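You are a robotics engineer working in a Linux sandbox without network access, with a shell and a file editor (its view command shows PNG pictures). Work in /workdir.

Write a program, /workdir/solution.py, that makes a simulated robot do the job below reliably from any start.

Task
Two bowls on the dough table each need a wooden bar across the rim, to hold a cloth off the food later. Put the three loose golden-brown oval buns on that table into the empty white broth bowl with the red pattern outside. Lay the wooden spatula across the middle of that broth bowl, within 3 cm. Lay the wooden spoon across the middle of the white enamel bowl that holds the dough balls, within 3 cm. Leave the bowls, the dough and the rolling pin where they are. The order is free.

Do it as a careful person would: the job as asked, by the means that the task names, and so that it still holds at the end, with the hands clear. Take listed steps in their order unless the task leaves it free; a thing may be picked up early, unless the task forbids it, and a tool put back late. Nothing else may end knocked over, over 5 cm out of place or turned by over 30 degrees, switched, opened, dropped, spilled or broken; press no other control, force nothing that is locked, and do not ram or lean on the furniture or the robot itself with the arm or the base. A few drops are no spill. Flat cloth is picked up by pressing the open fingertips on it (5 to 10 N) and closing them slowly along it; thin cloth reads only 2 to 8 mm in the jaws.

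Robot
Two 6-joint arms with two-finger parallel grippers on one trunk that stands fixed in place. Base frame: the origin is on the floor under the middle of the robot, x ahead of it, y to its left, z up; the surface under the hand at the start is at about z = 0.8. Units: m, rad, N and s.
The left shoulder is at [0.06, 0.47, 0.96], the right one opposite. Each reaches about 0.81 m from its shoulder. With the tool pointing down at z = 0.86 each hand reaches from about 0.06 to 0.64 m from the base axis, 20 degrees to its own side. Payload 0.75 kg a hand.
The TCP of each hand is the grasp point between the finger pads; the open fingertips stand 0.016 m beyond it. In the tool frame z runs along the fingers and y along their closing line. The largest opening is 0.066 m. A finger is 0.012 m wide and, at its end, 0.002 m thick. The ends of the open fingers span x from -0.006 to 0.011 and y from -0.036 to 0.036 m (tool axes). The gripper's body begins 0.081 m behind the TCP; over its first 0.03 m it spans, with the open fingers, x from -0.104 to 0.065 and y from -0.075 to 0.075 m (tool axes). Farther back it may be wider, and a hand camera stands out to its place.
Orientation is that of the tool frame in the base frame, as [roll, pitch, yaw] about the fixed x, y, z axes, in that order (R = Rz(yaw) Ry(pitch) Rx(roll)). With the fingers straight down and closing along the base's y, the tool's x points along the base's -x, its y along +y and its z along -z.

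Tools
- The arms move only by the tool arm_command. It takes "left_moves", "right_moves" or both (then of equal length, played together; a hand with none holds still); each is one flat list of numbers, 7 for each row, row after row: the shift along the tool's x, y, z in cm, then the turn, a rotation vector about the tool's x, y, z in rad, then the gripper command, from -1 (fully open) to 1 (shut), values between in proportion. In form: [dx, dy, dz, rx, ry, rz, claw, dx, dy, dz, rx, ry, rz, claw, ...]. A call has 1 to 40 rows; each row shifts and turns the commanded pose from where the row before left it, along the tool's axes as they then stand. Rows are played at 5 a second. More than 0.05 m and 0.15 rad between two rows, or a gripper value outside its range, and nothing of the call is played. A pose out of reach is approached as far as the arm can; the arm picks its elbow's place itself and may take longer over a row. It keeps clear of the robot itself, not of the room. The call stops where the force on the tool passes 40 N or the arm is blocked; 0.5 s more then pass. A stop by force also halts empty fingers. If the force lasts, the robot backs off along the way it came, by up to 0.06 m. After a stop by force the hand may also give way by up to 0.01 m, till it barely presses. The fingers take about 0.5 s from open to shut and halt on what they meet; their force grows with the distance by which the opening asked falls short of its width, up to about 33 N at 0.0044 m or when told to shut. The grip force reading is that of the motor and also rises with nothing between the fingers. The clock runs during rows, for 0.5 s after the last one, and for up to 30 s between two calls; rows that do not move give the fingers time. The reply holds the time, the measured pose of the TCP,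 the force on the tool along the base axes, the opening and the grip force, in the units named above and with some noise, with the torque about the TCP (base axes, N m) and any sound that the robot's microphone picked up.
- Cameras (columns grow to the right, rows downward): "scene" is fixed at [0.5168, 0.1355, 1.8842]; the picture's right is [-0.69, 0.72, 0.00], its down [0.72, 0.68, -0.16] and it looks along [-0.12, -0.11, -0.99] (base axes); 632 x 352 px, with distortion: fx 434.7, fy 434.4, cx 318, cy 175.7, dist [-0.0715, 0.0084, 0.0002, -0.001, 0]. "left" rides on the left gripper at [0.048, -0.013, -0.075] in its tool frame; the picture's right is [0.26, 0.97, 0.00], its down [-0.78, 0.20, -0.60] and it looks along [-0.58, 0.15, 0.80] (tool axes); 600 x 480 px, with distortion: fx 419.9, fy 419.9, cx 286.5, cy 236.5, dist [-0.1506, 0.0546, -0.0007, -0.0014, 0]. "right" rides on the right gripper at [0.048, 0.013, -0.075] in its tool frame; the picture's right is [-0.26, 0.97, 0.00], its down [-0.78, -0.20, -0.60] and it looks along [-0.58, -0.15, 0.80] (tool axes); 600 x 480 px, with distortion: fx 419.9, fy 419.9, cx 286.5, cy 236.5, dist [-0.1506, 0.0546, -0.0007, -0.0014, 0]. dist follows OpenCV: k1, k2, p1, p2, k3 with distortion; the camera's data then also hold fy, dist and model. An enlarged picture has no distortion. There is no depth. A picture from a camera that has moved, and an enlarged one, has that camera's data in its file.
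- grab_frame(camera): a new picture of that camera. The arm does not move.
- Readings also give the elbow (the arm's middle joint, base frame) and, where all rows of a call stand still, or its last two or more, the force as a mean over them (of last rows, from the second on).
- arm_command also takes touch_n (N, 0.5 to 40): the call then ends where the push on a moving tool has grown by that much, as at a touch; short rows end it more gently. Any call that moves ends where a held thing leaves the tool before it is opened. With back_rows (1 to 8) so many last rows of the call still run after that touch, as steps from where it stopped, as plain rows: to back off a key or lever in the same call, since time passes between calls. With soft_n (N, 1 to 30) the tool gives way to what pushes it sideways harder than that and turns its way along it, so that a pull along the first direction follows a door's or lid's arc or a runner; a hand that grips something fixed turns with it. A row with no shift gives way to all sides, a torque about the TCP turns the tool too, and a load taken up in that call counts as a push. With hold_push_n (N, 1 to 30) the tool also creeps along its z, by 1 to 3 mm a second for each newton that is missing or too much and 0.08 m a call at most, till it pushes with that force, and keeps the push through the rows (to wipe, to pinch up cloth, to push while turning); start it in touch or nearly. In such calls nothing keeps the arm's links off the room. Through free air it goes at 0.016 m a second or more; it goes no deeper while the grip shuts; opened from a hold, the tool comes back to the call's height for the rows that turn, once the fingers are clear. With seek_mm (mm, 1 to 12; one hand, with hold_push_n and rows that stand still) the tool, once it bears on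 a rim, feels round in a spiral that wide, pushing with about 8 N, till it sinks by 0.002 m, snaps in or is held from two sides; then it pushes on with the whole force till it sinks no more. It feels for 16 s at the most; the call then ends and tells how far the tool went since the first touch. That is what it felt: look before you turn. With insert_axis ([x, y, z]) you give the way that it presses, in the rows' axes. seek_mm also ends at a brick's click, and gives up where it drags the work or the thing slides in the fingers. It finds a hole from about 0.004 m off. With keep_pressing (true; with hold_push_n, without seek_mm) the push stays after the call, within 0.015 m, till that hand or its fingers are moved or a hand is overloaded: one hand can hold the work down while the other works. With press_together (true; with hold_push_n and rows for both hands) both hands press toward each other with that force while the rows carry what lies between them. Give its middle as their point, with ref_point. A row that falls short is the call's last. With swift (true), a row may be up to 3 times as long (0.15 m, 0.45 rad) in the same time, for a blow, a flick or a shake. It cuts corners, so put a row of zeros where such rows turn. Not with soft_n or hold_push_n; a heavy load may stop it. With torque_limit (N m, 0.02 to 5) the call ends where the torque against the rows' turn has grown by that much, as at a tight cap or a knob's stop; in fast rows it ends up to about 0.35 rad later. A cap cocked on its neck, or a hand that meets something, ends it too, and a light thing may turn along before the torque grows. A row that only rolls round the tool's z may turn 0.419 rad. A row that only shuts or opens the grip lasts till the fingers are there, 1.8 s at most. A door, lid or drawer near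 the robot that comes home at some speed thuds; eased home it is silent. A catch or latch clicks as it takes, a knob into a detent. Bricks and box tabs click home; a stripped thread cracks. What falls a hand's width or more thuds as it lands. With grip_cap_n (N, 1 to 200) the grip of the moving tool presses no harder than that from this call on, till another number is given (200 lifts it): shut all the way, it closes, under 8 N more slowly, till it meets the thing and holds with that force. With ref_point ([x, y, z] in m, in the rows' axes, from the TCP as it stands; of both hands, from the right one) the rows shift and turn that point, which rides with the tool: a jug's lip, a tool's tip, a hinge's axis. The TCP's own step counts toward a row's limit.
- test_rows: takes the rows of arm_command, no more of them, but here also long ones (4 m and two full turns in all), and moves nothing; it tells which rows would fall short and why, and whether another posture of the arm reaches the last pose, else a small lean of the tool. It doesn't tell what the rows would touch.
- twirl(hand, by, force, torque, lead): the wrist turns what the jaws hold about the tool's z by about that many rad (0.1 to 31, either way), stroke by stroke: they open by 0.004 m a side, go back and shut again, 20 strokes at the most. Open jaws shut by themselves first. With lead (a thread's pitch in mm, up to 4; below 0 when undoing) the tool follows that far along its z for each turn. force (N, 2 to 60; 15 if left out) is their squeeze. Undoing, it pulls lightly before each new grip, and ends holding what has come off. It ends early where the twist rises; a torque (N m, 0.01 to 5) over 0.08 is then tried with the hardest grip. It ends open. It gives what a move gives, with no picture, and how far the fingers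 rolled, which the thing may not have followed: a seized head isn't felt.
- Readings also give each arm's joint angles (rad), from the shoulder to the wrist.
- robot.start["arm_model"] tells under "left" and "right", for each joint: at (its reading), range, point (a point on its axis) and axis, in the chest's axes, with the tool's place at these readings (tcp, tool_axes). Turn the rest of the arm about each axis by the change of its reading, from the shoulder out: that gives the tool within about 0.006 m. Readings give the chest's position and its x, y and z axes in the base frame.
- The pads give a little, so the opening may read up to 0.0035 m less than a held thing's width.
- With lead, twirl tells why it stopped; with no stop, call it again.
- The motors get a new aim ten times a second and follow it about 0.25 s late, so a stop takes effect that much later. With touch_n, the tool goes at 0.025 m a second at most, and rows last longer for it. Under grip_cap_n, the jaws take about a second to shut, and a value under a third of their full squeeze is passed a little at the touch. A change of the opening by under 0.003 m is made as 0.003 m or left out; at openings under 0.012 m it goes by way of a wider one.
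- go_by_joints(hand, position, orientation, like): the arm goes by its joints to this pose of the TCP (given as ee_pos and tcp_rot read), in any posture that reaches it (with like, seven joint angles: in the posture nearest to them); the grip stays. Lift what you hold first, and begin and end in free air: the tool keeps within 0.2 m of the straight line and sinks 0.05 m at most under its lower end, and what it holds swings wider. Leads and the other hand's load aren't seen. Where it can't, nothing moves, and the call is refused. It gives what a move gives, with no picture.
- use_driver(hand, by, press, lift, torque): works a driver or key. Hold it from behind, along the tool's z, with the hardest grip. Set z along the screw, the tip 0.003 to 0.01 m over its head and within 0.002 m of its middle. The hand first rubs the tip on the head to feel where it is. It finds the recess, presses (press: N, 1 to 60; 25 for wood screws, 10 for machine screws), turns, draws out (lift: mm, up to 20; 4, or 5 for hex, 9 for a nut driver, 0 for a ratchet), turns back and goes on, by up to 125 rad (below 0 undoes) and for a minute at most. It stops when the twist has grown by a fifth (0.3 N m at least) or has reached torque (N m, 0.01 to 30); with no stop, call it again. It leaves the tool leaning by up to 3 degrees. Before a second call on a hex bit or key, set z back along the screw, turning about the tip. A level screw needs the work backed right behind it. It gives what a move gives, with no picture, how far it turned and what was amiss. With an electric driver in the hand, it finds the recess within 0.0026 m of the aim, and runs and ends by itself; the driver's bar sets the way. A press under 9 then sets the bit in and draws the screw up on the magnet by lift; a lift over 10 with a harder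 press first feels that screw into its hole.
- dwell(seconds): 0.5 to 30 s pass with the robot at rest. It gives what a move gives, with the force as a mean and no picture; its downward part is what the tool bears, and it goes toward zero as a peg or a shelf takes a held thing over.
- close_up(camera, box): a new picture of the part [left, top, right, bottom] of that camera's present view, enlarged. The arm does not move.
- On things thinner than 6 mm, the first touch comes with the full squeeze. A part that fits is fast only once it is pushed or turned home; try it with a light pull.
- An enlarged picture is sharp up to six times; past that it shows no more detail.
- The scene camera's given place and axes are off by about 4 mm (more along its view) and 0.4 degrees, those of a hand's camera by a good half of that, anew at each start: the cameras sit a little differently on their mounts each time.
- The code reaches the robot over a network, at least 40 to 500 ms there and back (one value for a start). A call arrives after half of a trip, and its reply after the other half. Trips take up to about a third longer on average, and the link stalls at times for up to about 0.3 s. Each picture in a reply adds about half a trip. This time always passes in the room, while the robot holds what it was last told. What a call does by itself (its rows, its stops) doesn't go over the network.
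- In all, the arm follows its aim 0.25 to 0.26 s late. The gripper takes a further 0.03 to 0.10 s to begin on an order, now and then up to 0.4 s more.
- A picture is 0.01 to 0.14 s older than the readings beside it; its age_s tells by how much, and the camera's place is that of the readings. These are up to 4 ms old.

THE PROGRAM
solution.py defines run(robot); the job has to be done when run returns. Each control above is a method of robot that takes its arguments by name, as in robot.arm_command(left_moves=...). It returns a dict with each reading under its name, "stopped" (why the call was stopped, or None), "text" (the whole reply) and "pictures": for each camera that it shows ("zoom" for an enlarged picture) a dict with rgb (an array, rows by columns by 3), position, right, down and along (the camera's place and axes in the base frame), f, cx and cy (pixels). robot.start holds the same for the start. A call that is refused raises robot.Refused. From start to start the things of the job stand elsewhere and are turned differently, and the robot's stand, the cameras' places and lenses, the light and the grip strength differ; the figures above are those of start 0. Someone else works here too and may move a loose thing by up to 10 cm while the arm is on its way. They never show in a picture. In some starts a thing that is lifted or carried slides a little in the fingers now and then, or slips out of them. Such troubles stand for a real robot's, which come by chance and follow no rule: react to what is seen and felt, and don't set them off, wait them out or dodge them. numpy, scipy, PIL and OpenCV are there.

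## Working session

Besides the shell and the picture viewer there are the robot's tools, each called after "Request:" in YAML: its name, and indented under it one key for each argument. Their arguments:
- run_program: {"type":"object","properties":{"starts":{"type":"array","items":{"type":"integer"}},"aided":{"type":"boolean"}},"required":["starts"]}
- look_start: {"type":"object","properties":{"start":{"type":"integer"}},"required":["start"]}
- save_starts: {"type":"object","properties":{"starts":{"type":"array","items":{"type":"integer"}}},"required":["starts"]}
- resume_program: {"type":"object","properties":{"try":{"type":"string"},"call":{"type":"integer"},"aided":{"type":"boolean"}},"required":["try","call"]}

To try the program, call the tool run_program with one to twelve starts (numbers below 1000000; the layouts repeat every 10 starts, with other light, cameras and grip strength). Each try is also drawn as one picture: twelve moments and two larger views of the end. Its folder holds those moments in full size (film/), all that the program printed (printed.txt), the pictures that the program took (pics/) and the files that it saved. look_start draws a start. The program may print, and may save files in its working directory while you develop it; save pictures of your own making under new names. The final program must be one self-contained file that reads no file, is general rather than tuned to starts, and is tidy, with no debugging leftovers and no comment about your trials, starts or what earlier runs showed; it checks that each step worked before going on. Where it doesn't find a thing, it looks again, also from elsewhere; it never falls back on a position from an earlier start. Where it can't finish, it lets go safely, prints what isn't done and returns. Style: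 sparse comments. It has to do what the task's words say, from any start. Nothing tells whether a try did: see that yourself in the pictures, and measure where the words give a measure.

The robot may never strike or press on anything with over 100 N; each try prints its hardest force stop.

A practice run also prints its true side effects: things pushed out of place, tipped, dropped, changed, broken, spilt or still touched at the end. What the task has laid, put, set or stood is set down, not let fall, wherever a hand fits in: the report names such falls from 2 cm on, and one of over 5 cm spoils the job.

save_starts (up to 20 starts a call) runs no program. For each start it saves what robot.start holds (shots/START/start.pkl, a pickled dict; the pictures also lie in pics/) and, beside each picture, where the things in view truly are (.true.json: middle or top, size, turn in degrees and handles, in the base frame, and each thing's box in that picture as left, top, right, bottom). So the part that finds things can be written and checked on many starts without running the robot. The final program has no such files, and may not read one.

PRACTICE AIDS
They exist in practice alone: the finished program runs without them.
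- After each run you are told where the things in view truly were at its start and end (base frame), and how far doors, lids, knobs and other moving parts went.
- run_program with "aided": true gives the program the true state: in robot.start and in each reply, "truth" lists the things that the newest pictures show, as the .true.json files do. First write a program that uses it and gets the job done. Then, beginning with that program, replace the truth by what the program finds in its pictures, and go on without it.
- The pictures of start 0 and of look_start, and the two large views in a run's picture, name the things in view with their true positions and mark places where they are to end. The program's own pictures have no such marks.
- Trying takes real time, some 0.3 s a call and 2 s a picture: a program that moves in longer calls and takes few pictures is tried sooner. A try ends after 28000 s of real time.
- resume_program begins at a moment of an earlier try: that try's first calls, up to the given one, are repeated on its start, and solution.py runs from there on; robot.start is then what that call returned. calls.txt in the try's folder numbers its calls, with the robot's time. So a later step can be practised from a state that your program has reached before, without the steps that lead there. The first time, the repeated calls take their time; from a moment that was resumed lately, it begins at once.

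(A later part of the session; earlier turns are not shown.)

Request:
run_program:
  starts: [1,2,3,4,5,10,13,14,15,16,17,19]
  aided: true

```text
start 1: the program ran to its end; ended at 14 s after 16 calls; force stops 0; side effects: none; picture: runs/004_start1/film.png
truly, at the start (base frame, m): baursak middle [0.349, 0.148, 0.814], turned 155.0 degrees; broth bowl middle [0.519, 0.222, 0.836], turned 170.0 degrees; baursak middle [0.422, -0.046, 0.814], turned -31.0 degrees; baursak middle [0.381, 0.065, 0.814], turned -121.0 degrees; wooden spoon middle [0.442, -0.259, 0.808], turned -180.0 degrees; enamel bowl middle [0.58, -0.06, 0.835], turned 90.0 degrees; wooden spatula middle [0.438, 0.415, 0.806], turned -180.0 degrees; chilled dough ball middle [0.537, -0.085, 0.821], turned 90.0 degrees; chilled dough ball middle [0.58, -0.025, 0.82], turned 90.0 degrees; rolling pin middle [0.675, 0.24, 0.824], turned -90.0 degrees; chilled dough ball middle [0.623, -0.085, 0.822], turned 90.0 degrees
truly, at the end (base frame, m): baursak middle [0.349, 0.148, 0.814], turned 155.0 degrees; broth bowl middle [0.519, 0.222, 0.836], turned 170.0 degrees; baursak middle [0.422, -0.046, 0.814], turned -31.0 degrees; baursak middle [0.381, 0.065, 0.814], turned -121.0 degrees; wooden spoon middle [0.465, -0.185, 0.808], turned -178.0 degrees; enamel bowl middle [0.58, -0.06, 0.835], turned 90.0 degrees; wooden spatula middle [0.438, 0.415, 0.806], turned -180.0 degrees; rolling pin middle [0.675, 0.24, 0.824], turned -90.0 degrees; chilled dough ball middle [0.537, -0.085, 0.821], turned 90.0 degrees; chilled dough ball middle [0.58, -0.025, 0.82], turned 90.0 degrees; chilled dough ball middle [0.623, -0.085, 0.822], turned 90.0 degrees; lump of dough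 middle [0.696, -0.242, 0.821]; saucer middle [0.71, 0.53, 0.809], turned -90.0 degrees; saucer middle [0.705, -0.52, 0.809], turned -90.0 degrees; rusk mill crank middle [0.92, 0.264, 0.933], turned to 0.0 degrees (shut 0.0, open 360.0)
truly, parts that move: rusk mill crank turns from 0 (shut) to 360 (open) degrees: 0 at the start, 0 to 0 on the way, 0 at the end

start 2: the program ran to its end; ended at 16 s after 16 calls; force stops 0; side effects: none; picture: runs/004_start2/film.png
truly, at the start (base frame, m): baursak middle [0.335, 0.154, 0.814], turned 95.0 degrees; broth bowl middle [0.493, 0.142, 0.836], turned 179.0 degrees; baursak middle [0.312, -0.144, 0.814], turned 69.0 degrees; baursak middle [0.338, 0.057, 0.814], turned 4.0 degrees; wooden spoon middle [0.45, -0.353, 0.808], turned 180.0 degrees; enamel bowl middle [0.53, -0.06, 0.835], turned 90.0 degrees; wooden spatula middle [0.422, 0.313, 0.806], turned -180.0 degrees; chilled dough ball middle [0.487, -0.085, 0.821], turned 90.0 degrees; chilled dough ball middle [0.53, -0.025, 0.82], turned 90.0 degrees; chilled dough ball middle [0.573, -0.085, 0.822], turned 90.0 degrees; lump of dough middle [0.646, -0.243, 0.821]
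truly, at the end (base frame, m): baursak middle [0.335, 0.154, 0.814], turned 95.0 degrees; broth bowl middle [0.493, 0.142, 0.836], turned 179.0 degrees; baursak middle [0.312, -0.144, 0.814], turned 69.0 degrees; baursak middle [0.338, 0.057, 0.814], turned 4.0 degrees; wooden spoon middle [0.45, -0.353, 0.808], turned 180.0 degrees; enamel bowl middle [0.53, -0.06, 0.835], turned 90.0 degrees; wooden spatula middle [0.422, 0.313, 0.806], turned -180.0 degrees; rolling pin middle [0.625, 0.24, 0.824], turned -90.0 degrees; chilled dough ball middle [0.53, -0.025, 0.82], turned 90.0 degrees; chilled dough ball middle [0.487, -0.085, 0.821], turned 90.0 degrees; lump of dough middle [0.646, -0.243, 0.821]; chilled dough ball middle [0.573, -0.085, 0.822], turned 90.0 degrees; saucer middle [0.655, -0.52, 0.809], turned -90.0 degrees; wafer iron switch middle [0.78, -0.34, 0.824], turned to -12.0 degrees (shut -12.0, open 12.0)
truly, parts that move: wafer iron switch turns from -12 (shut) to 12 (open) degrees: -12 at the start, -12 to -12 on the way, -12 at the end

start 3: the program ran to its end; ended at 18 s after 16 calls; force stops 0; side effects: none; picture: runs/004_start3/film.png
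truly, at the start (base frame, m): baursak middle [0.389, 0.261, 0.814], turned 155.0 degrees; broth bowl middle [0.54, 0.21, 0.836], turned 7.0 degrees; baursak middle [0.355, 0.03, 0.814], turned 6.0 degrees; baursak middle [0.403, 0.139, 0.814], turned 35.0 degrees; wooden spoon middle [0.45, -0.283, 0.808], turned 180.0 degrees; enamel bowl middle [0.58, -0.01, 0.835], turned 90.0 degrees; wooden spatula middle [0.486, 0.455, 0.806], turned -180.0 degrees; chilled dough ball middle [0.537, -0.035, 0.821], turned 90.0 degrees; chilled dough ball middle [0.58, 0.025, 0.82], turned 90.0 degrees; chilled dough ball middle [0.623, -0.035, 0.822], turned 90.0 degrees
truly, at the end (base frame, m): baursak middle [0.389, 0.261, 0.814], turned 155.0 degrees; broth bowl middle [0.54, 0.21, 0.836], turned 7.0 degrees; baursak middle [0.355, 0.03, 0.814], turned 6.0 degrees; baursak middle [0.403, 0.139, 0.814], turned 35.0 degrees; wooden spoon middle [0.45, -0.283, 0.808], turned 180.0 degrees; enamel bowl middle [0.58, -0.01, 0.835], turned 90.0 degrees; wooden spatula middle [0.486, 0.455, 0.806], turned -180.0 degrees; rolling pin middle [0.675, 0.29, 0.824], turned -90.0 degrees; chilled dough ball middle [0.58, 0.025, 0.82], turned 90.0 degrees; chilled dough ball middle [0.537, -0.035, 0.821], turned 90.0 degrees; chilled dough ball middle [0.623, -0.035, 0.822], turned 90.0 degrees; lump of dough middle [0.696, -0.193, 0.821]; saucer middle [0.705, -0.47, 0.809], turned -90.0 degrees; rusk middle [0.71, 0.551, 0.813], turned 0.0 degrees; rusk mill crank middle [0.92, 0.314, 0.933], turned to 0.0 degrees (shut 0.0, open 360.0); rusk middle [0.685, 0.594, 0.813], turned -120.0 degrees
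truly, parts that move: rusk mill crank turns from 0 (shut) to 360 (open) degrees: 0 at the start, 0 to 0 on the way, 0 at the end

start 4: the program ran to its end; ended at 13 s after 16 calls; force stops 0; side effects: none; picture: runs/004_start4/film.png
truly, at the start (base frame, m): baursak middle [0.405, 0.182, 0.814], turned -14.0 degrees; broth bowl middle [0.55, 0.11, 0.836], turned 90.0 degrees; baursak middle [0.34, 0.049, 0.814], turned 90.0 degrees; baursak middle [0.357, 0.115, 0.814], turned -172.0 degrees; wooden spoon middle [0.587, -0.39, 0.808], turned -180.0 degrees; enamel bowl middle [0.58, -0.11, 0.835], turned 90.0 degrees; wooden spatula middle [0.47, 0.311, 0.806], turned -180.0 degrees; chilled dough ball middle [0.537, -0.135, 0.821], turned 90.0 degrees; chilled dough ball middle [0.58, -0.075, 0.82], turned 90.0 degrees; rolling pin middle [0.675, 0.19, 0.824], turned -90.0 degrees; chilled dough ball middle [0.623, -0.135, 0.822], turned 90.0 degrees
truly, at the end (base frame, m): baursak middle [0.405, 0.182, 0.814], turned -14.0 degrees; broth bowl middle [0.55, 0.11, 0.836], turned 90.0 degrees; baursak middle [0.34, 0.049, 0.814], turned 90.0 degrees; baursak middle [0.357, 0.115, 0.814], turned -172.0 degrees; wooden spoon middle [0.587, -0.39, 0.808], turned -180.0 degrees; enamel bowl middle [0.58, -0.11, 0.835], turned 90.0 degrees; wooden spatula middle [0.47, 0.311, 0.806], turned -180.0 degrees; lump of dough middle [0.696, -0.292, 0.821]; rolling pin middle [0.675, 0.19, 0.824], turned -90.0 degrees; chilled dough ball middle [0.58, -0.075, 0.82], turned 90.0 degrees; chilled dough ball middle [0.537, -0.135, 0.821], turned 90.0 degrees; saucer middle [0.705, -0.57, 0.809], turned -90.0 degrees; chilled dough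 ball middle [0.623, -0.135, 0.822], turned 90.0 degrees; wafer iron switch middle [0.83, -0.39, 0.824], turned to -12.0 degrees (shut -12.0, open 12.0); rusk middle [0.71, 0.452, 0.813], turned 0.0 degrees; wafer iron lid middle [0.928, -0.45, 0.875], turned to -0.0 degrees (shut 0.0, open 100.0)
truly, parts that move: wafer iron switch turns from -12 (shut) to 12 (open) degrees: -12 at the start, -12 to -12 on the way, -12 at the end; wafer iron lid turns from 0 (shut) to 100 (open) degrees: -0 at the start, -0 to -0 on the way, -0 at the end

start 5: the program ran to its end; ended at 14 s after 16 calls; force stops 0; side effects: none; picture: runs/004_start5/film.png
truly, at the start (base frame, m): baursak middle [0.328, 0.182, 0.814], turned -44.0 degrees; broth bowl middle [0.499, 0.172, 0.836], turned -175.0 degrees; baursak middle [0.325, -0.095, 0.814], turned -96.0 degrees; baursak middle [0.351, 0.102, 0.814], turned -27.0 degrees; wooden spoon middle [0.438, -0.248, 0.808], turned 180.0 degrees; enamel bowl middle [0.53, -0.06, 0.835], turned 90.0 degrees; wooden spatula middle [0.44, 0.332, 0.806], turned -180.0 degrees; chilled dough ball middle [0.487, -0.085, 0.821], turned 90.0 degrees; chilled dough ball middle [0.53, -0.025, 0.82], turned 90.0 degrees; chilled dough ball middle [0.573, -0.085, 0.822], turned 90.0 degrees; rolling pin middle [0.625, 0.24, 0.824], turned -90.0 degrees
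truly, at the end (base frame, m): baursak middle [0.328, 0.182, 0.814], turned -44.0 degrees; broth bowl middle [0.499, 0.172, 0.836], turned -175.0 degrees; baursak middle [0.325, -0.095, 0.814], turned -96.0 degrees; baursak middle [0.351, 0.102, 0.814], turned -27.0 degrees; wooden spoon middle [0.438, -0.248, 0.808], turned 180.0 degrees; enamel bowl middle [0.53, -0.06, 0.835], turned 90.0 degrees; wooden spatula middle [0.44, 0.332, 0.806], turned -180.0 degrees; chilled dough ball middle [0.487, -0.085, 0.821], turned 90.0 degrees; rolling pin middle [0.625, 0.24, 0.824], turned -90.0 degrees; chilled dough ball middle [0.573, -0.085, 0.822], turned 90.0 degrees; chilled dough ball middle [0.53, -0.025, 0.82], turned 90.0 degrees; lump of dough middle [0.646, -0.243, 0.821]; saucer middle [0.655, -0.52, 0.809], turned -90.0 degrees; rusk middle [0.66, 0.501, 0.813], turned 0.0 degrees; wafer iron switch middle [0.78, -0.34, 0.824], turned to -12.0 degrees (shut -12.0, open 12.0); rusk mill crank middle [0.87, 0.264, 0.933], turned to 0.0 degrees (shut 0.0, open 360.0)
truly, parts that move: wafer iron switch turns from -12 (shut) to 12 (open) degrees: -12 at the start, -12 to -12 on the way, -12 at the end; rusk mill crank turns from 0 (shut) to 360 (open) degrees: 0 at the start, 0 to 0 on the way, 0 at the end

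start 10: the program ran to its end; ended at 17 s after 16 calls; force stops 0; side effects: none; picture: runs/004_start10/film.png
truly, at the start (base frame, m): baursak middle [0.321, 0.209, 0.814], turned -10.0 degrees; broth bowl middle [0.5, 0.16, 0.836], turned 90.0 degrees; baursak middle [0.366, 0.0, 0.814], turned -35.0 degrees; baursak middle [0.373, 0.066, 0.814], turned 1.0 degrees; wooden spoon middle [0.444, -0.303, 0.808], turned -180.0 degrees; enamel bowl middle [0.53, -0.06, 0.835], turned 90.0 degrees; wooden spatula middle [0.412, 0.32, 0.806], turned -180.0 degrees; chilled dough ball middle [0.487, -0.085, 0.821], turned 90.0 degrees; chilled dough ball middle [0.53, -0.025, 0.82], turned 90.0 degrees; rolling pin middle [0.625, 0.24, 0.824], turned -90.0 degrees; chilled dough ball middle [0.573, -0.085, 0.822], turned 90.0 degrees
truly, at the end (base frame, m): baursak middle [0.321, 0.209, 0.814], turned -10.0 degrees; broth bowl middle [0.5, 0.16, 0.836], turned 90.0 degrees; baursak middle [0.366, 0.0, 0.814], turned -35.0 degrees; baursak middle [0.373, 0.066, 0.814], turned 1.0 degrees; wooden spoon middle [0.444, -0.303, 0.808], turned -180.0 degrees; enamel bowl middle [0.53, -0.06, 0.835], turned 90.0 degrees; wooden spatula middle [0.412, 0.32, 0.806], turned -180.0 degrees; rolling pin middle [0.625, 0.24, 0.824], turned -90.0 degrees; chilled dough ball middle [0.53, -0.025, 0.82], turned 90.0 degrees; chilled dough ball middle [0.487, -0.085, 0.821], turned 90.0 degrees; lump of dough middle [0.646, -0.242, 0.821]; chilled dough ball middle [0.573, -0.085, 0.822], turned 90.0 degrees; saucer middle [0.655, -0.52, 0.809], turned -90.0 degrees; wafer iron switch middle [0.78, -0.34, 0.824], turned to -12.0 degrees (shut -12.0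, open 12.0); rusk middle [0.66, 0.502, 0.813], turned 0.0 degrees; rusk mill crank middle [0.87, 0.264, 0.933], turned to 0.0 degrees (shut 0.0, open 360.0)
truly, parts that move: wafer iron switch turns from -12 (shut) to 12 (open) degrees: -12 at the start, -12 to -12 on the way, -12 at the end; rusk mill crank turns from 0 (shut) to 360 (open) degrees: 0 at the start, 0 to 0 on the way, 0 at the end

start 13: the program ran to its end; ended at 16 s after 16 calls; force stops 0; side effects: none; picture: runs/004_start13/film.png
truly, at the start (base frame, m): baursak middle [0.389, 0.261, 0.814], turned 155.0 degrees; broth bowl middle [0.54, 0.21, 0.836], turned 7.0 degrees; baursak middle [0.355, 0.03, 0.814], turned 6.0 degrees; baursak middle [0.403, 0.139, 0.814], turned 35.0 degrees; wooden spoon middle [0.45, -0.283, 0.808], turned 180.0 degrees; enamel bowl middle [0.58, -0.01, 0.835], turned 90.0 degrees; wooden spatula middle [0.486, 0.455, 0.806], turned -180.0 degrees; chilled dough ball middle [0.537, -0.035, 0.821], turned 90.0 degrees; chilled dough ball middle [0.58, 0.025, 0.82], turned 90.0 degrees; chilled dough ball middle [0.623, -0.035, 0.822], turned 90.0 degrees; rolling pin middle [0.675, 0.29, 0.824], turned -90.0 degrees
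truly, at the end (base frame, m): baursak middle [0.389, 0.261, 0.814], turned 155.0 degrees; broth bowl middle [0.54, 0.21, 0.836], turned 7.0 degrees; baursak middle [0.355, 0.03, 0.814], turned 6.0 degrees; baursak middle [0.403, 0.139, 0.814], turned 35.0 degrees; wooden spoon middle [0.457, -0.192, 0.808], turned 177.0 degrees; enamel bowl middle [0.58, -0.01, 0.835], turned 90.0 degrees; wooden spatula middle [0.486, 0.455, 0.806], turned -180.0 degrees; rolling pin middle [0.675, 0.29, 0.824], turned -90.0 degrees; chilled dough ball middle [0.58, 0.025, 0.82], turned 90.0 degrees; chilled dough ball middle [0.537, -0.035, 0.821], turned 90.0 degrees; chilled dough ball middle [0.623, -0.035, 0.822], turned 90.0 degrees; lump of dough middle [0.696, -0.193, 0.821]; saucer middle [0.705, -0.47, 0.809], turned -90.0 degrees; rusk middle [0.71, 0.551, 0.813], turned 0.0 degrees; rusk mill crank middle [0.92, 0.314, 0.933], turned to 0.0 degrees (shut 0.0, open 360.0); rusk middle [0.685, 0.594, 0.813], turned -120.0 degrees
truly, parts that move: rusk mill crank turns from 0 (shut) to 360 (open) degrees: 0 at the start, 0 to 0 on the way, 0 at the end

start 14: the program ran to its end; ended at 18 s after 16 calls; force stops 0; side effects: none; picture: runs/004_start14/film.png
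truly, at the start (base frame, m): baursak middle [0.405, 0.182, 0.814], turned -14.0 degrees; broth bowl middle [0.55, 0.11, 0.836], turned 90.0 degrees; baursak middle [0.34, 0.049, 0.814], turned 90.0 degrees; baursak middle [0.357, 0.115, 0.814], turned -172.0 degrees; wooden spoon middle [0.587, -0.39, 0.808], turned 180.0 degrees; enamel bowl middle [0.58, -0.11, 0.835], turned 90.0 degrees; wooden spatula middle [0.47, 0.311, 0.806], turned -180.0 degrees; chilled dough ball middle [0.537, -0.135, 0.821], turned 90.0 degrees; chilled dough ball middle [0.58, -0.075, 0.82], turned 90.0 degrees; rolling pin middle [0.675, 0.19, 0.824], turned -90.0 degrees; chilled dough ball middle [0.623, -0.135, 0.822], turned 90.0 degrees
truly, at the end (base frame, m): baursak middle [0.405, 0.182, 0.814], turned -14.0 degrees; broth bowl middle [0.55, 0.11, 0.836], turned 90.0 degrees; baursak middle [0.34, 0.049, 0.814], turned 90.0 degrees; baursak middle [0.357, 0.115, 0.814], turned -172.0 degrees; wooden spoon middle [0.549, -0.459, 0.808], turned -179.0 degrees; enamel bowl middle [0.58, -0.11, 0.835], turned 90.0 degrees; wooden spatula middle [0.47, 0.311, 0.806], turned -180.0 degrees; lump of dough middle [0.696, -0.293, 0.821]; rolling pin middle [0.675, 0.19, 0.824], turned -90.0 degrees; chilled dough ball middle [0.58, -0.075, 0.82], turned 90.0 degrees; chilled dough ball middle [0.537, -0.135, 0.821], turned 90.0 degrees; saucer middle [0.705, -0.57, 0.809], turned -90.0 degrees; chilled dough ball middle [0.623, -0.135, 0.822], turned 90.0 degrees; wafer iron switch middle [0.83, -0.39, 0.824], turned to -12.0 degrees (shut -12.0, open 12.0); wafer iron lid middle [0.928, -0.45, 0.875], turned to -0.0 degrees (shut 0.0, open 100.0); rusk middle [0.71, 0.451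, 0.813], turned 0.0 degrees
truly, parts that move: wafer iron switch turns from -12 (shut) to 12 (open) degrees: -12 at the start, -12 to -12 on the way, -12 at the end; wafer iron lid turns from 0 (shut) to 100 (open) degrees: -0 at the start, -0 to -0 on the way, -0 at the end

start 15: the program ran to its end; ended at 13 s after 16 calls; force stops 0; side effects: none; picture: runs/004_start15/film.png
truly, at the start (base frame, m): baursak middle [0.328, 0.182, 0.814], turned -44.0 degrees; broth bowl middle [0.499, 0.172, 0.836], turned -175.0 degrees; baursak middle [0.325, -0.095, 0.814], turned -96.0 degrees; baursak middle [0.351, 0.102, 0.814], turned -27.0 degrees; wooden spoon middle [0.438, -0.248, 0.808], turned 180.0 degrees; enamel bowl middle [0.53, -0.06, 0.835], turned 90.0 degrees; wooden spatula middle [0.44, 0.332, 0.806], turned -180.0 degrees; chilled dough ball middle [0.487, -0.085, 0.821], turned 90.0 degrees; chilled dough ball middle [0.53, -0.025, 0.82], turned 90.0 degrees; chilled dough ball middle [0.573, -0.085, 0.822], turned 90.0 degrees; rolling pin middle [0.625, 0.24, 0.824], turned -90.0 degrees
truly, at the end (base frame, m): baursak middle [0.328, 0.182, 0.814], turned -44.0 degrees; broth bowl middle [0.499, 0.172, 0.836], turned -175.0 degrees; baursak middle [0.325, -0.095, 0.814], turned -96.0 degrees; baursak middle [0.351, 0.102, 0.814], turned -27.0 degrees; wooden spoon middle [0.438, -0.248, 0.808], turned 180.0 degrees; enamel bowl middle [0.53, -0.06, 0.835], turned 90.0 degrees; wooden spatula middle [0.44, 0.332, 0.806], turned -180.0 degrees; chilled dough ball middle [0.487, -0.085, 0.821], turned 90.0 degrees; rolling pin middle [0.625, 0.24, 0.824], turned -90.0 degrees; chilled dough ball middle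 [0.573, -0.085, 0.822], turned 90.0 degrees; chilled dough ball middle [0.53, -0.025, 0.82], turned 90.0 degrees; lump of dough middle [0.646, -0.243, 0.821]; saucer middle [0.655, -0.52, 0.809], turned -90.0 degrees; rusk middle [0.66, 0.501, 0.813], turned 0.0 degrees; wafer iron switch middle [0.78, -0.34, 0.824], turned to -12.0 degrees (shut -12.0, open 12.0); rusk mill crank middle [0.87, 0.264, 0.933], turned to 0.0 degrees (shut 0.0, open 360.0)
truly, parts that move: wafer iron switch turns from -12 (shut) to 12 (open) degrees: -12 at the start, -12 to -12 on the way, -12 at the end; rusk mill crank turns from 0 (shut) to 360 (open) degrees: 0 at the start, 0 to 0 on the way, 0 at the end

start 16: the program ran to its end; ended at 16 s after 16 calls; force stops 0; side effects: none; picture: runs/004_start16/film.png
truly, at the start (base frame, m): baursak middle [0.323, 0.166, 0.814], turned -169.0 degrees; broth bowl middle [0.5, 0.11, 0.836], turned 90.0 degrees; baursak middle [0.311, -0.054, 0.814], turned 3.0 degrees; baursak middle [0.347, 0.04, 0.814], turned -88.0 degrees; wooden spoon middle [0.412, -0.298, 0.808], turned 180.0 degrees; enamel bowl middle [0.53, -0.11, 0.835], turned 90.0 degrees; wooden spatula middle [0.42, 0.316, 0.806], turned -180.0 degrees; chilled dough ball middle [0.487, -0.135, 0.821], turned 90.0 degrees; chilled dough ball middle [0.53, -0.075, 0.82], turned 90.0 degrees; rolling pin middle [0.625, 0.19, 0.824], turned -90.0 degrees; chilled dough ball middle [0.573, -0.135, 0.822], turned 90.0 degrees
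truly, at the end (base frame, m): baursak middle [0.323, 0.166, 0.814], turned -169.0 degrees; broth bowl middle [0.5, 0.11, 0.836], turned 90.0 degrees; baursak middle [0.311, -0.054, 0.814], turned 3.0 degrees; baursak middle [0.347, 0.04, 0.814], turned -88.0 degrees; wooden spoon middle [0.429, -0.236, 0.808], turned -176.0 degrees; enamel bowl middle [0.53, -0.11, 0.835], turned 90.0 degrees; wooden spatula middle [0.42, 0.316, 0.806], turned -180.0 degrees; rolling pin middle [0.625, 0.19, 0.824], turned -90.0 degrees; chilled dough ball middle [0.487, -0.135, 0.821], turned 90.0 degrees; chilled dough ball middle [0.53, -0.075, 0.82], turned 90.0 degrees; chilled dough ball middle [0.573, -0.135, 0.822], turned 90.0 degrees; lump of dough middle [0.646, -0.293, 0.821]; rusk middle [0.66, 0.451, 0.813], turned 0.0 degrees; saucer middle [0.655, -0.57, 0.809], turned -90.0 degrees; rusk mill crank middle [0.87, 0.214, 0.933], turned to 0.0 degrees (shut 0.0, open 360.0); rusk middle [0.635, 0.494, 0.813], turned -120.0 degrees
truly, parts that move: wafer iron switch turns from -12 (shut) to 12 (open) degrees: -12 at the start, -12 to -12 on the way, -12 at the end; rusk mill crank turns from 0 (shut) to 360 (open) degrees: 0 at the start, 0 to 0 on the way, 0 at the end

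start 17: the program ran to its end; ended at 14 s after 16 calls; force stops 0; side effects: none; picture: runs/004_start17/film.png
truly, at the start (base frame, m): baursak middle [0.369, 0.216, 0.814], turned -79.0 degrees; broth bowl middle [0.542, 0.209, 0.836], turned 180.0 degrees; baursak middle [0.417, -0.049, 0.814], turned -139.0 degrees; baursak middle [0.392, 0.141, 0.814], turned 166.0 degrees; wooden spoon middle [0.445, -0.211, 0.808], turned 180.0 degrees; enamel bowl middle [0.58, -0.01, 0.835], turned 90.0 degrees; wooden spatula middle [0.435, 0.413, 0.806], turned -180.0 degrees; chilled dough ball middle [0.537, -0.035, 0.821], turned 90.0 degrees; chilled dough ball middle [0.58, 0.025, 0.82], turned 90.0 degrees; rolling pin middle [0.675, 0.29, 0.824], turned -90.0 degrees; chilled dough ball middle [0.623, -0.035, 0.822], turned 90.0 degrees
truly, at the end (base frame, m): baursak middle [0.369, 0.216, 0.814], turned -79.0 degrees; broth bowl middle [0.542, 0.209, 0.836], turned 180.0 degrees; baursak middle [0.417, -0.049, 0.814], turned -139.0 degrees; baursak middle [0.392, 0.141, 0.814], turned 166.0 degrees; wooden spoon middle [0.445, -0.211, 0.808], turned 180.0 degrees; enamel bowl middle [0.58, -0.01, 0.835], turned 90.0 degrees; wooden spatula middle [0.435, 0.413, 0.806], turned -180.0 degrees; rolling pin middle [0.675, 0.29, 0.824], turned -90.0 degrees; chilled dough ball middle [0.537, -0.035, 0.821], turned 90.0 degrees; chilled dough ball middle [0.58, 0.025, 0.82], turned 90.0 degrees; chilled dough ball middle [0.623, -0.035, 0.822], turned 90.0 degrees; lump of dough middle [0.696, -0.193, 0.821]; saucer middle [0.705, -0.47, 0.809], turned -90.0 degrees; rusk middle [0.71, 0.551, 0.813], turned 0.0 degrees; rusk mill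 crank middle [0.92, 0.314, 0.933], turned to 0.0 degrees (shut 0.0, open 360.0); rusk middle [0.685, 0.594, 0.813], turned -120.0 degrees
truly, parts that move: rusk mill crank turns from 0 (shut) to 360 (open) degrees: 0 at the start, 0 to 0 on the way, 0 at the end

start 19: the program ran to its end; ended at 14 s after 16 calls; force stops 0; side effects: none; picture: runs/004_start19/film.png
truly, at the start (base frame, m): baursak middle [0.411, 0.176, 0.814], turned 42.0 degrees; broth bowl middle [0.55, 0.16, 0.836], turned 90.0 degrees; baursak middle [0.416, -0.1, 0.814], turned -54.0 degrees; baursak middle [0.403, 0.086, 0.814], turned 151.0 degrees; wooden spoon middle [0.475, -0.229, 0.808], turned -180.0 degrees; enamel bowl middle [0.58, -0.06, 0.835], turned 90.0 degrees; wooden spatula middle [0.46, 0.407, 0.806], turned -180.0 degrees; chilled dough ball middle [0.537, -0.085, 0.821], turned 90.0 degrees; chilled dough ball middle [0.58, -0.025, 0.82], turned 90.0 degrees; rolling pin middle [0.675, 0.24, 0.824], turned -90.0 degrees; chilled dough ball middle [0.623, -0.085, 0.822], turned 90.0 degrees
truly, at the end (base frame, m): baursak middle [0.411, 0.176, 0.814], turned 42.0 degrees; broth bowl middle [0.55, 0.16, 0.836], turned 90.0 degrees; baursak middle [0.416, -0.1, 0.814], turned -54.0 degrees; baursak middle [0.403, 0.086, 0.814], turned 151.0 degrees; wooden spoon middle [0.475, -0.229, 0.808], turned -180.0 degrees; enamel bowl middle [0.58, -0.06, 0.835], turned 90.0 degrees; wooden spatula middle [0.46, 0.407, 0.806], turned -180.0 degrees; chilled dough ball middle [0.537, -0.085, 0.821], turned 90.0 degrees; rolling pin middle [0.675, 0.24, 0.824], turned -90.0 degrees; chilled dough ball middle [0.58, -0.025, 0.82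], turned 90.0 degrees; chilled dough ball middle [0.623, -0.085, 0.822], turned 90.0 degrees; lump of dough middle [0.696, -0.242, 0.821]; rusk middle [0.71, 0.502, 0.813], turned 0.0 degrees; saucer middle [0.705, -0.52, 0.809], turned -90.0 degrees; rusk mill crank middle [0.92, 0.264, 0.933], turned to 0.0 degrees (shut 0.0, open 360.0); rusk middle [0.685, 0.545, 0.813], turned -120.0 degrees
truly, parts that move: wafer iron switch turns from -12 (shut) to 12 (open) degrees: -12 at the start, -12 to -12 on the way, -12 at the end; rusk mill crank turns from 0 (shut) to 360 (open) degrees: 0 at the start, 0 to 0 on the way, 0 at the end
```

```bash
ls /workdir/runs
```

```text
002_start0
003_start0
004_start1
004_start10
004_start13
004_start14
004_start15
004_start16
004_start17
004_start19
004_start2
004_start3
004_start4
004_start5
```

```bash
cd /workdir; cat > w/lib.py <<'EOF'
import numpy as np, cv2, pickle, glob
class View:
    def __init__(s,p):
        s.rgb=p['rgb']; s.c=np.array(p['position'],float)
        s.R=np.array([p['right'],p['down'],p['along']],float)
        s.f=np.array([p['f'],p.get('fy',p['f'])]); s.pp=np.array([p['cx'],p['cy']])
        s.dist=np.array(p.get('dist',np.zeros(5)),float)
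    def project(s,P):
        q=(np.asarray(P,float)-s.c)@s.R.T
        z=np.maximum(q[...,2],1e-4); x=q[...,0]/z; y=q[...,1]/z
        r2=np.minimum(x*x+y*y,2.0); k1,k2,p1,p2,k3=s.dist
        k=1+r2*(k1+r2*(k2+r2*k3))
        return np.stack([x*k+2*p1*x*y+p2*(r2+2*x*x),y*k+p1*(r2+2*y*y)+2*p2*x*y],-1)*s.f+s.pp
    def ortho(s,x0,x1,y0,y1,z,res):
        X,Y=np.meshgrid(np.arange(x0,x1,res),np.arange(y0,y1,res),indexing='ij')
        uv=s.project(np.stack([X,Y,np.full_like(X,z)],-1)).astype(np.float32)
        return cv2.remap(s.rgb,uv[...,0],uv[...,1],cv2.INTER_LINEAR)
def logs(pat):
    for d in sorted(glob.glob(pat),key=lambda d:int(d.split('start')[-1])):
        L=pickle.load(open(d+'/log.pkl','rb'))
        yield int(d.split('start')[-1]),{t:r for t,r in L}
def view(r): return View(list(r['pictures'].values())[0])
def grid(ims,n):
    while len(ims)%n: ims=ims+[np.zeros_like(ims[0])]
    return np.vstack([np.hstack(ims[i:i+n]) for i in range(0,len(ims),n)])
def save(name,im): cv2.imwrite(name,im[:,:,::-1] if im.ndim==3 else im)
EOF
cd w; python3 -c "
from lib import *
ims=[];sat=[]
for k,L in logs('../runs/004_*'):
    T={t['name']:t for t in L['scene']['truth']}
    row=[]
    for tag,n in (('zR','wooden spoon'),('zL','wooden spatula')):
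        c=T[n]['centre']
        o=view(L[tag]).ortho(c[0]-0.2,c[0]+0.2-1e-6,c[1]-0.06,c[1]+0.06-1e-6,0.806,0.001)
        o=o.copy(); cv2.circle(o,(60,200),2,(0,0,255),-1); cv2.putText(o,str(k),(2,15),0,0.5,(0,255,0),1)
        row.append(o)
    ims.append(np.hstack(row))
save('a.png',grid(ims,6))
ims=[]
for k,L in logs('../runs/004_*'):
    if k in (1,3,10,15,16):
      for tag in ('spoon','spatula','bun','broth'):
        ims.append(cv2.resize(view(L[tag]).rgb,(300,240),interpolation=cv2.INTER_AREA))
save('b.png',grid(ims,4))
"
```

```text
(no output)
```

View /workdir/w/a.png

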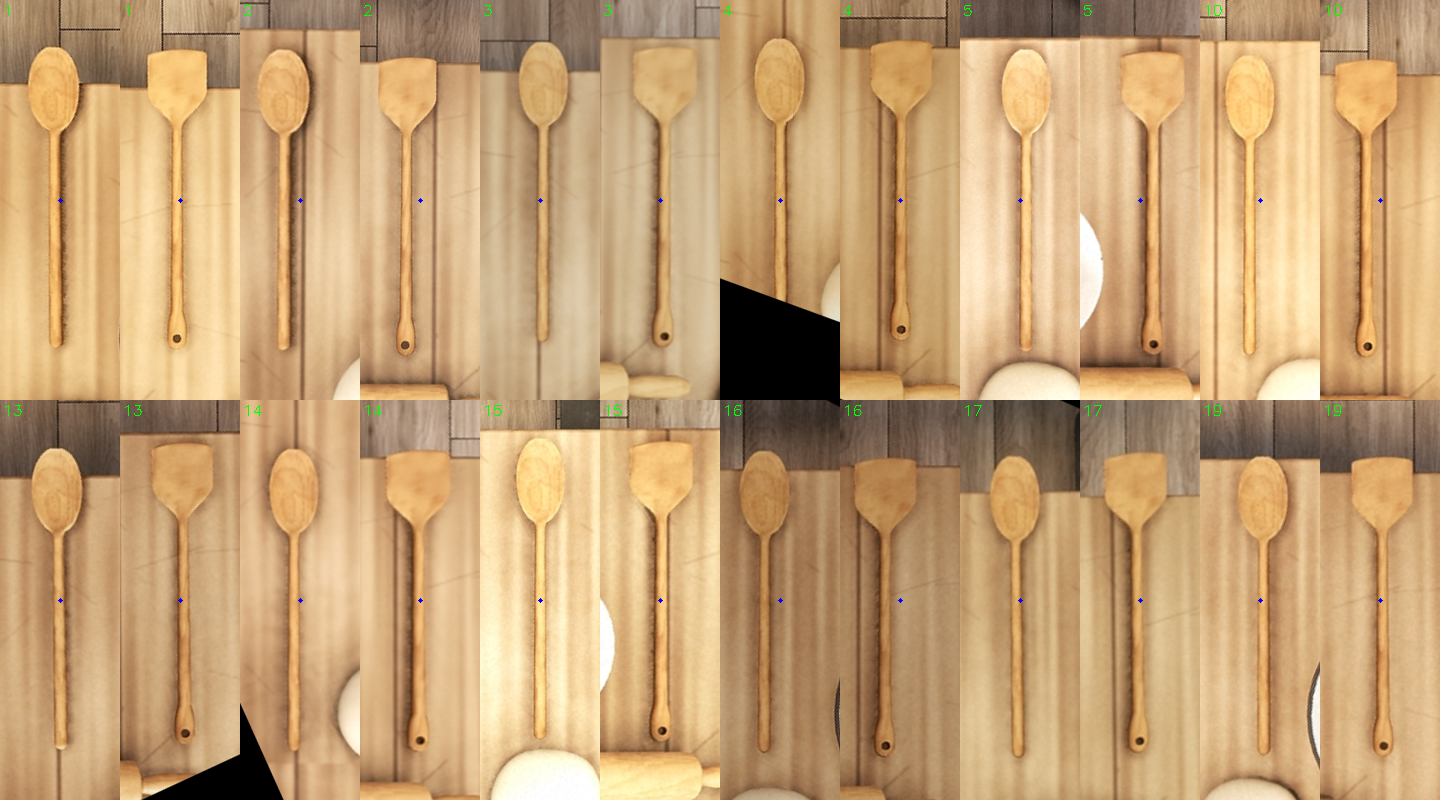

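View /workdir/w/b.png

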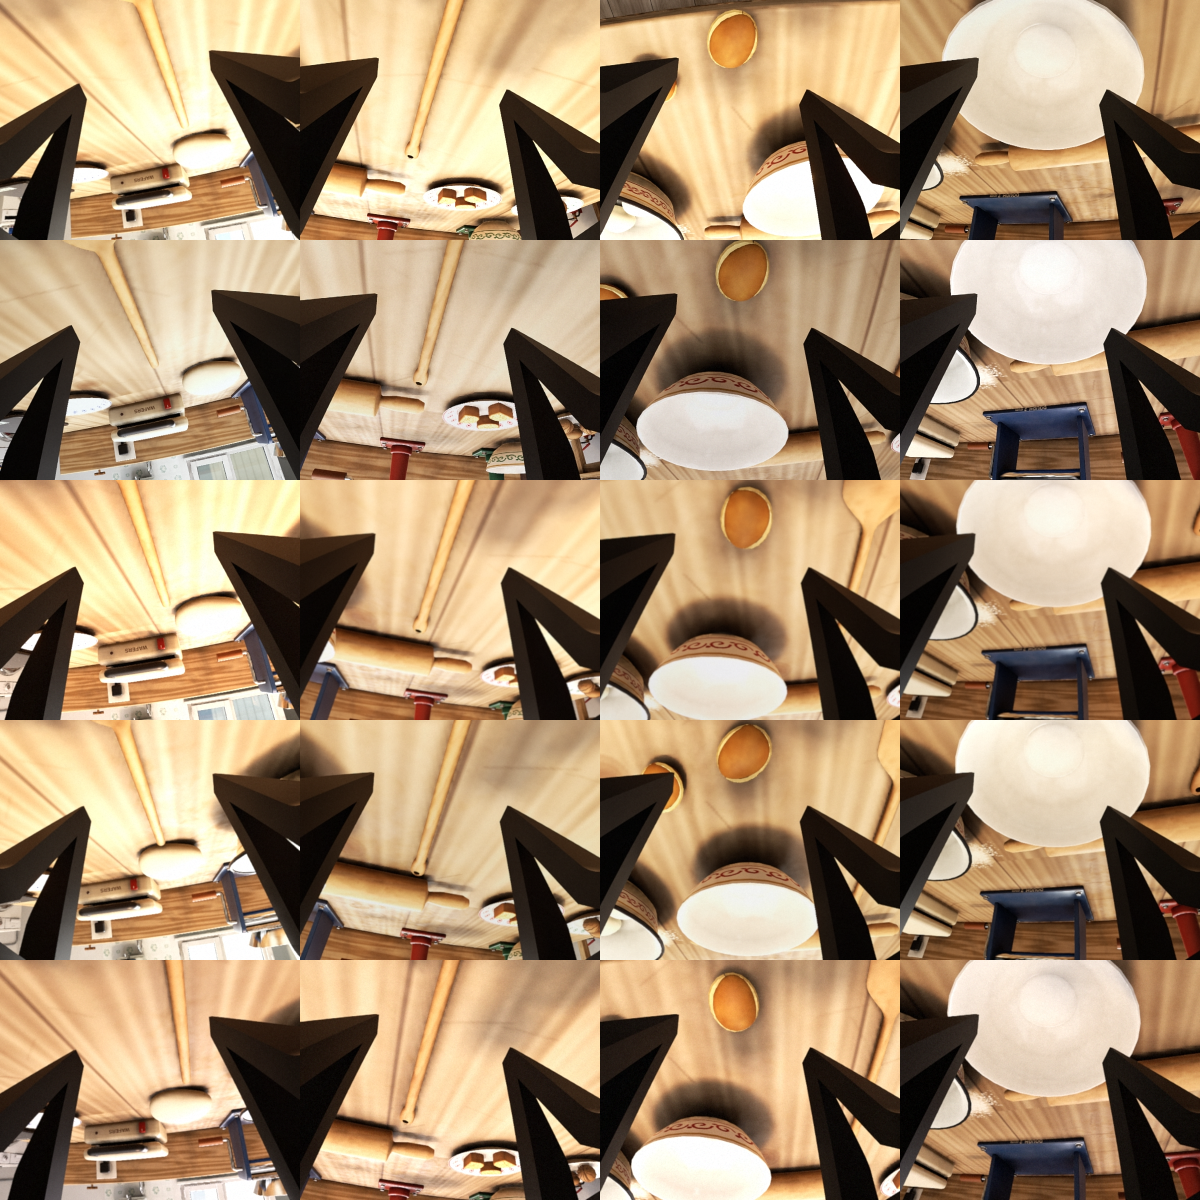

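```bash
cd /workdir/w; cat > pnp.py <<'EOF'
from lib import *
import json
from scipy.optimize import least_squares
from scipy.spatial.transform import Rotation as Rot
rng=np.random.default_rng(0); S=rng.normal(size=(3000,3)); S/=np.linalg.norm(S,axis=1)[:,None]
a=np.linspace(0,2*np.pi,200)
for i in range(20):
    s=pickle.load(open(f'../shots/{i}/start.pkl','rb'))
    out=f'{i:2d}'
    for h in ('left','right','scene'):
        v=View(s['pictures'][h]); T=json.load(open(f'../shots/{i}/pics/000_{h}.true.json'))['things']
        M=[]
        for t in T:
            if t['name'] in('baursak','chilled dough ball'):
                P=Rot.from_euler('z',t['yaw'],degrees=True).apply(S*np.array(t['size'])/2)+t['centre']; M.append((P,np.array(t['box'])))
        if len(M)<3: out+=' | few'+' '*44; continue
        c0,R0=v.c.copy(),v.R.copy()
        tcp=np.array(s[h+'_ee_pos']) if h!='scene' else c0
        def res(x):
            Q=Rot.from_rotvec(x[:3]).as_matrix(); v.R=R0@Q.T; v.c=tcp+Q@(c0-tcp)+x[3:]
            r=[]
            for P,b in M:
                u=v.project(P); r+=list(np.r_[u.min(0),u.max(0)]-b)
            return np.r_[r,x[3:]/0.008]
        o=least_squares(res,np.zeros(6),loss='soft_l1',x_scale=0.01)
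        out+=' | %d rot %5.1f %5.1f %5.1f tcp %4.0f %4.0f %4.0f rms %.1f'%(len(M),*np.degrees(o.x[:3]),*o.x[3:]*1000,np.std(o.fun))
    print(out)
EOF
python3 pnp.py
```

```text
Traceback (most recent call last):
  File "/workdir/w/pnp.py", line 15, in <module>
    P=Rot.from_euler('z',t['yaw'],degrees=True).apply(S*np.array(t['size'])/2)+t['centre']; M.append((P,np.array(t['box'])))
                                                                                                                 ~^^^^^^^
KeyError: 'box'
```

```bash
cd /workdir/w; sed -i "s/if t\['name'\] in('baursak','chilled dough ball'):/if t['name'] in('baursak','chilled dough ball') and 'box' in t:/" pnp.py; python3 pnp.py
```

```text
 0 | 4 rot  -7.4  -4.6  -1.0 tcp   -8   27  -17 rms 12.7 | 5 rot   2.6  -1.2   0.9 tcp   -6   -0   -5 rms 3.1 | 6 rot  -0.5   0.2   0.5 tcp   -0    1    1 rms 0.6
 1 | few                                             | 6 rot   3.1   1.6  -1.5 tcp   -1  -12    1 rms 5.9 | 6 rot   0.1  -0.1   0.0 tcp   -1    1   -1 rms 0.5
 2 | 4 rot -13.7   1.1  -4.4 tcp   21   63  -16 rms 9.9 | 5 rot  -0.8  -0.6  -0.8 tcp   -2   -9   14 rms 13.8 | 6 rot   0.7   0.2   0.5 tcp   -0    1   -0 rms 0.6
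 3 | 3 rot  -0.5  -3.4   0.5 tcp    5   -3   -4 rms 1.9 | 5 rot   5.3  -4.0  -1.3 tcp   -4    2  -14 rms 5.2 | 6 rot  -0.1  -0.4   0.4 tcp   -1    0   -1 rms 0.4
 4 | few                                             | 5 rot  -0.5  -5.9  -3.4 tcp   -3    2  -23 rms 2.4 | 6 rot  -0.0  -0.5  -0.0 tcp   -0   -0   -1 rms 0.5
 5 | 3 rot  -3.6  -1.2  -0.1 tcp   -1    6  -10 rms 6.9 | 6 rot   2.0  -3.0  -1.2 tcp   -4   -5    3 rms 12.0 | 6 rot  -0.4  -0.0   0.1 tcp   -1    2   -8 rms 0.6
 6 | 3 rot -10.5   8.7  -2.6 tcp   29   45  -15 rms 13.5 | 5 rot  -0.9  -1.2   1.4 tcp   -6   -6   -8 rms 1.7 | 6 rot   0.4   0.1   0.4 tcp   -1    0   -0 rms 0.5
 7 | 4 rot  -1.3  -3.5   0.9 tcp   -1    2   -8 rms 9.3 | 6 rot   1.8   0.4   3.1 tcp    3  -13   -4 rms 12.0 | 6 rot  -0.2  -0.1  -0.0 tcp   -2    1   -1 rms 0.6
 8 | few                                             | 5 rot  -0.5  -1.8  -1.1 tcp    5   -2   -7 rms 2.3 | 6 rot  -0.5  -0.4  -0.1 tcp   -0    1    1 rms 0.6
 9 | 4 rot  -3.0   4.1   2.2 tcp   10   14    2 rms 9.5 | 5 rot   2.9   1.2   3.8 tcp    7  -25    2 rms 8.7 | 6 rot   0.1   0.3  -0.2 tcp   -1    0    2 rms 0.5
10 | 3 rot  16.8 -40.3   5.8 tcp -184  -86  -45 rms 18.1 | 5 rot   2.5  -1.8   0.1 tcp   -1   -2  -11 rms 4.5 | 6 rot   0.6   0.3  -0.0 tcp   -1    0   -0 rms 0.5
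11 | few                                             | 6 rot   1.4   2.1  -1.6 tcp    2   -2   -3 rms 2.4 | 6 rot  -0.1  -0.1   0.2 tcp   -1   -0   -4 rms 0.5
12 | 3 rot  -1.8  -3.7  -1.8 tcp   -5    5   -9 rms 9.7 | 6 rot   3.1  -2.2   0.1 tcp    4  -25   -9 rms 13.4 | 6 rot   0.1  -0.2  -0.0 tcp   -2   -0   -4 rms 0.5
13 | 3 rot  -0.5 -11.4  -2.1 tcp  -33    4  -17 rms 14.4 | 5 rot   5.3  -3.8  -1.6 tcp   -7    2  -15 rms 4.6 | 6 rot  -0.1  -0.3  -0.5 tcp   -1    1   -3 rms 0.6
14 | few                                             | 5 rot  -0.1  -3.8  -2.2 tcp    1   -3  -11 rms 5.2 | 6 rot   0.2  -0.1   0.2 tcp   -2    3   -4 rms 0.5
15 | 3 rot  -5.5  -2.0  -1.0 tcp   -2   17  -14 rms 11.3 | 6 rot   2.3  -2.6  -1.1 tcp   -3  -13    8 rms 11.7 | 6 rot  -0.0  -0.6   0.2 tcp   -1    1   -1 rms 0.5
16 | 3 rot  -9.0   3.1  -3.1 tcp    7   41   -9 rms 16.7 | 5 rot  -1.6  -0.9   1.6 tcp   -1   -4   -7 rms 1.6 | 6 rot   0.8   0.2   0.3 tcp   -1    1   -3 rms 0.4
17 | few                                             | 6 rot   2.5  -0.3   3.8 tcp    0  -20   -6 rms 9.2 | 6 rot  -0.1   0.3  -0.6 tcp   -2    1   -4 rms 0.6
18 | few                                             | 5 rot   1.1  -0.3  -0.9 tcp    1   -9   -2 rms 2.4 | 6 rot   0.2  -0.3   0.3 tcp    0    1    3 rms 0.6
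19 | few                                             | 5 rot   0.8   0.1   3.3 tcp    2  -16   -3 rms 9.0 | 6 rot  -0.2   0.3   0.1 tcp   -0    0    1 rms 0.6
```

```bash
cd /workdir/w; python3 -c "
from lib import *
ims=[]
def n(a):
    lo,hi=np.percentile(a,[2,99.5]); return np.clip((a-lo)/(hi-lo)*255,0,255).astype(np.uint8)
for k,L in logs('../runs/004_*'):
    if k not in (1,3,10,15,16,14): continue
    T={t['name']:t for t in L['scene']['truth']}
    row=[]
    for tag,nm in (('zR','wooden spoon'),('zL','wooden spatula')):
        c=T[nm]['centre']
        o=view(L[tag]).ortho(c[0]-0.18,c[0]+0.18-1e-6,c[1]-0.06,c[1]+0.06-1e-6,0.806,0.001).astype(np.float32)+4
        R,G,B=o.transpose(2,0,1)
        row+=[n((R-B)/(R+G+B)),n(R-B),n((G-B)/(R+G+B))]
    ims.append(np.hstack(row))
save('a.png',grid(ims,2))
"
```

```text
(no output)
```

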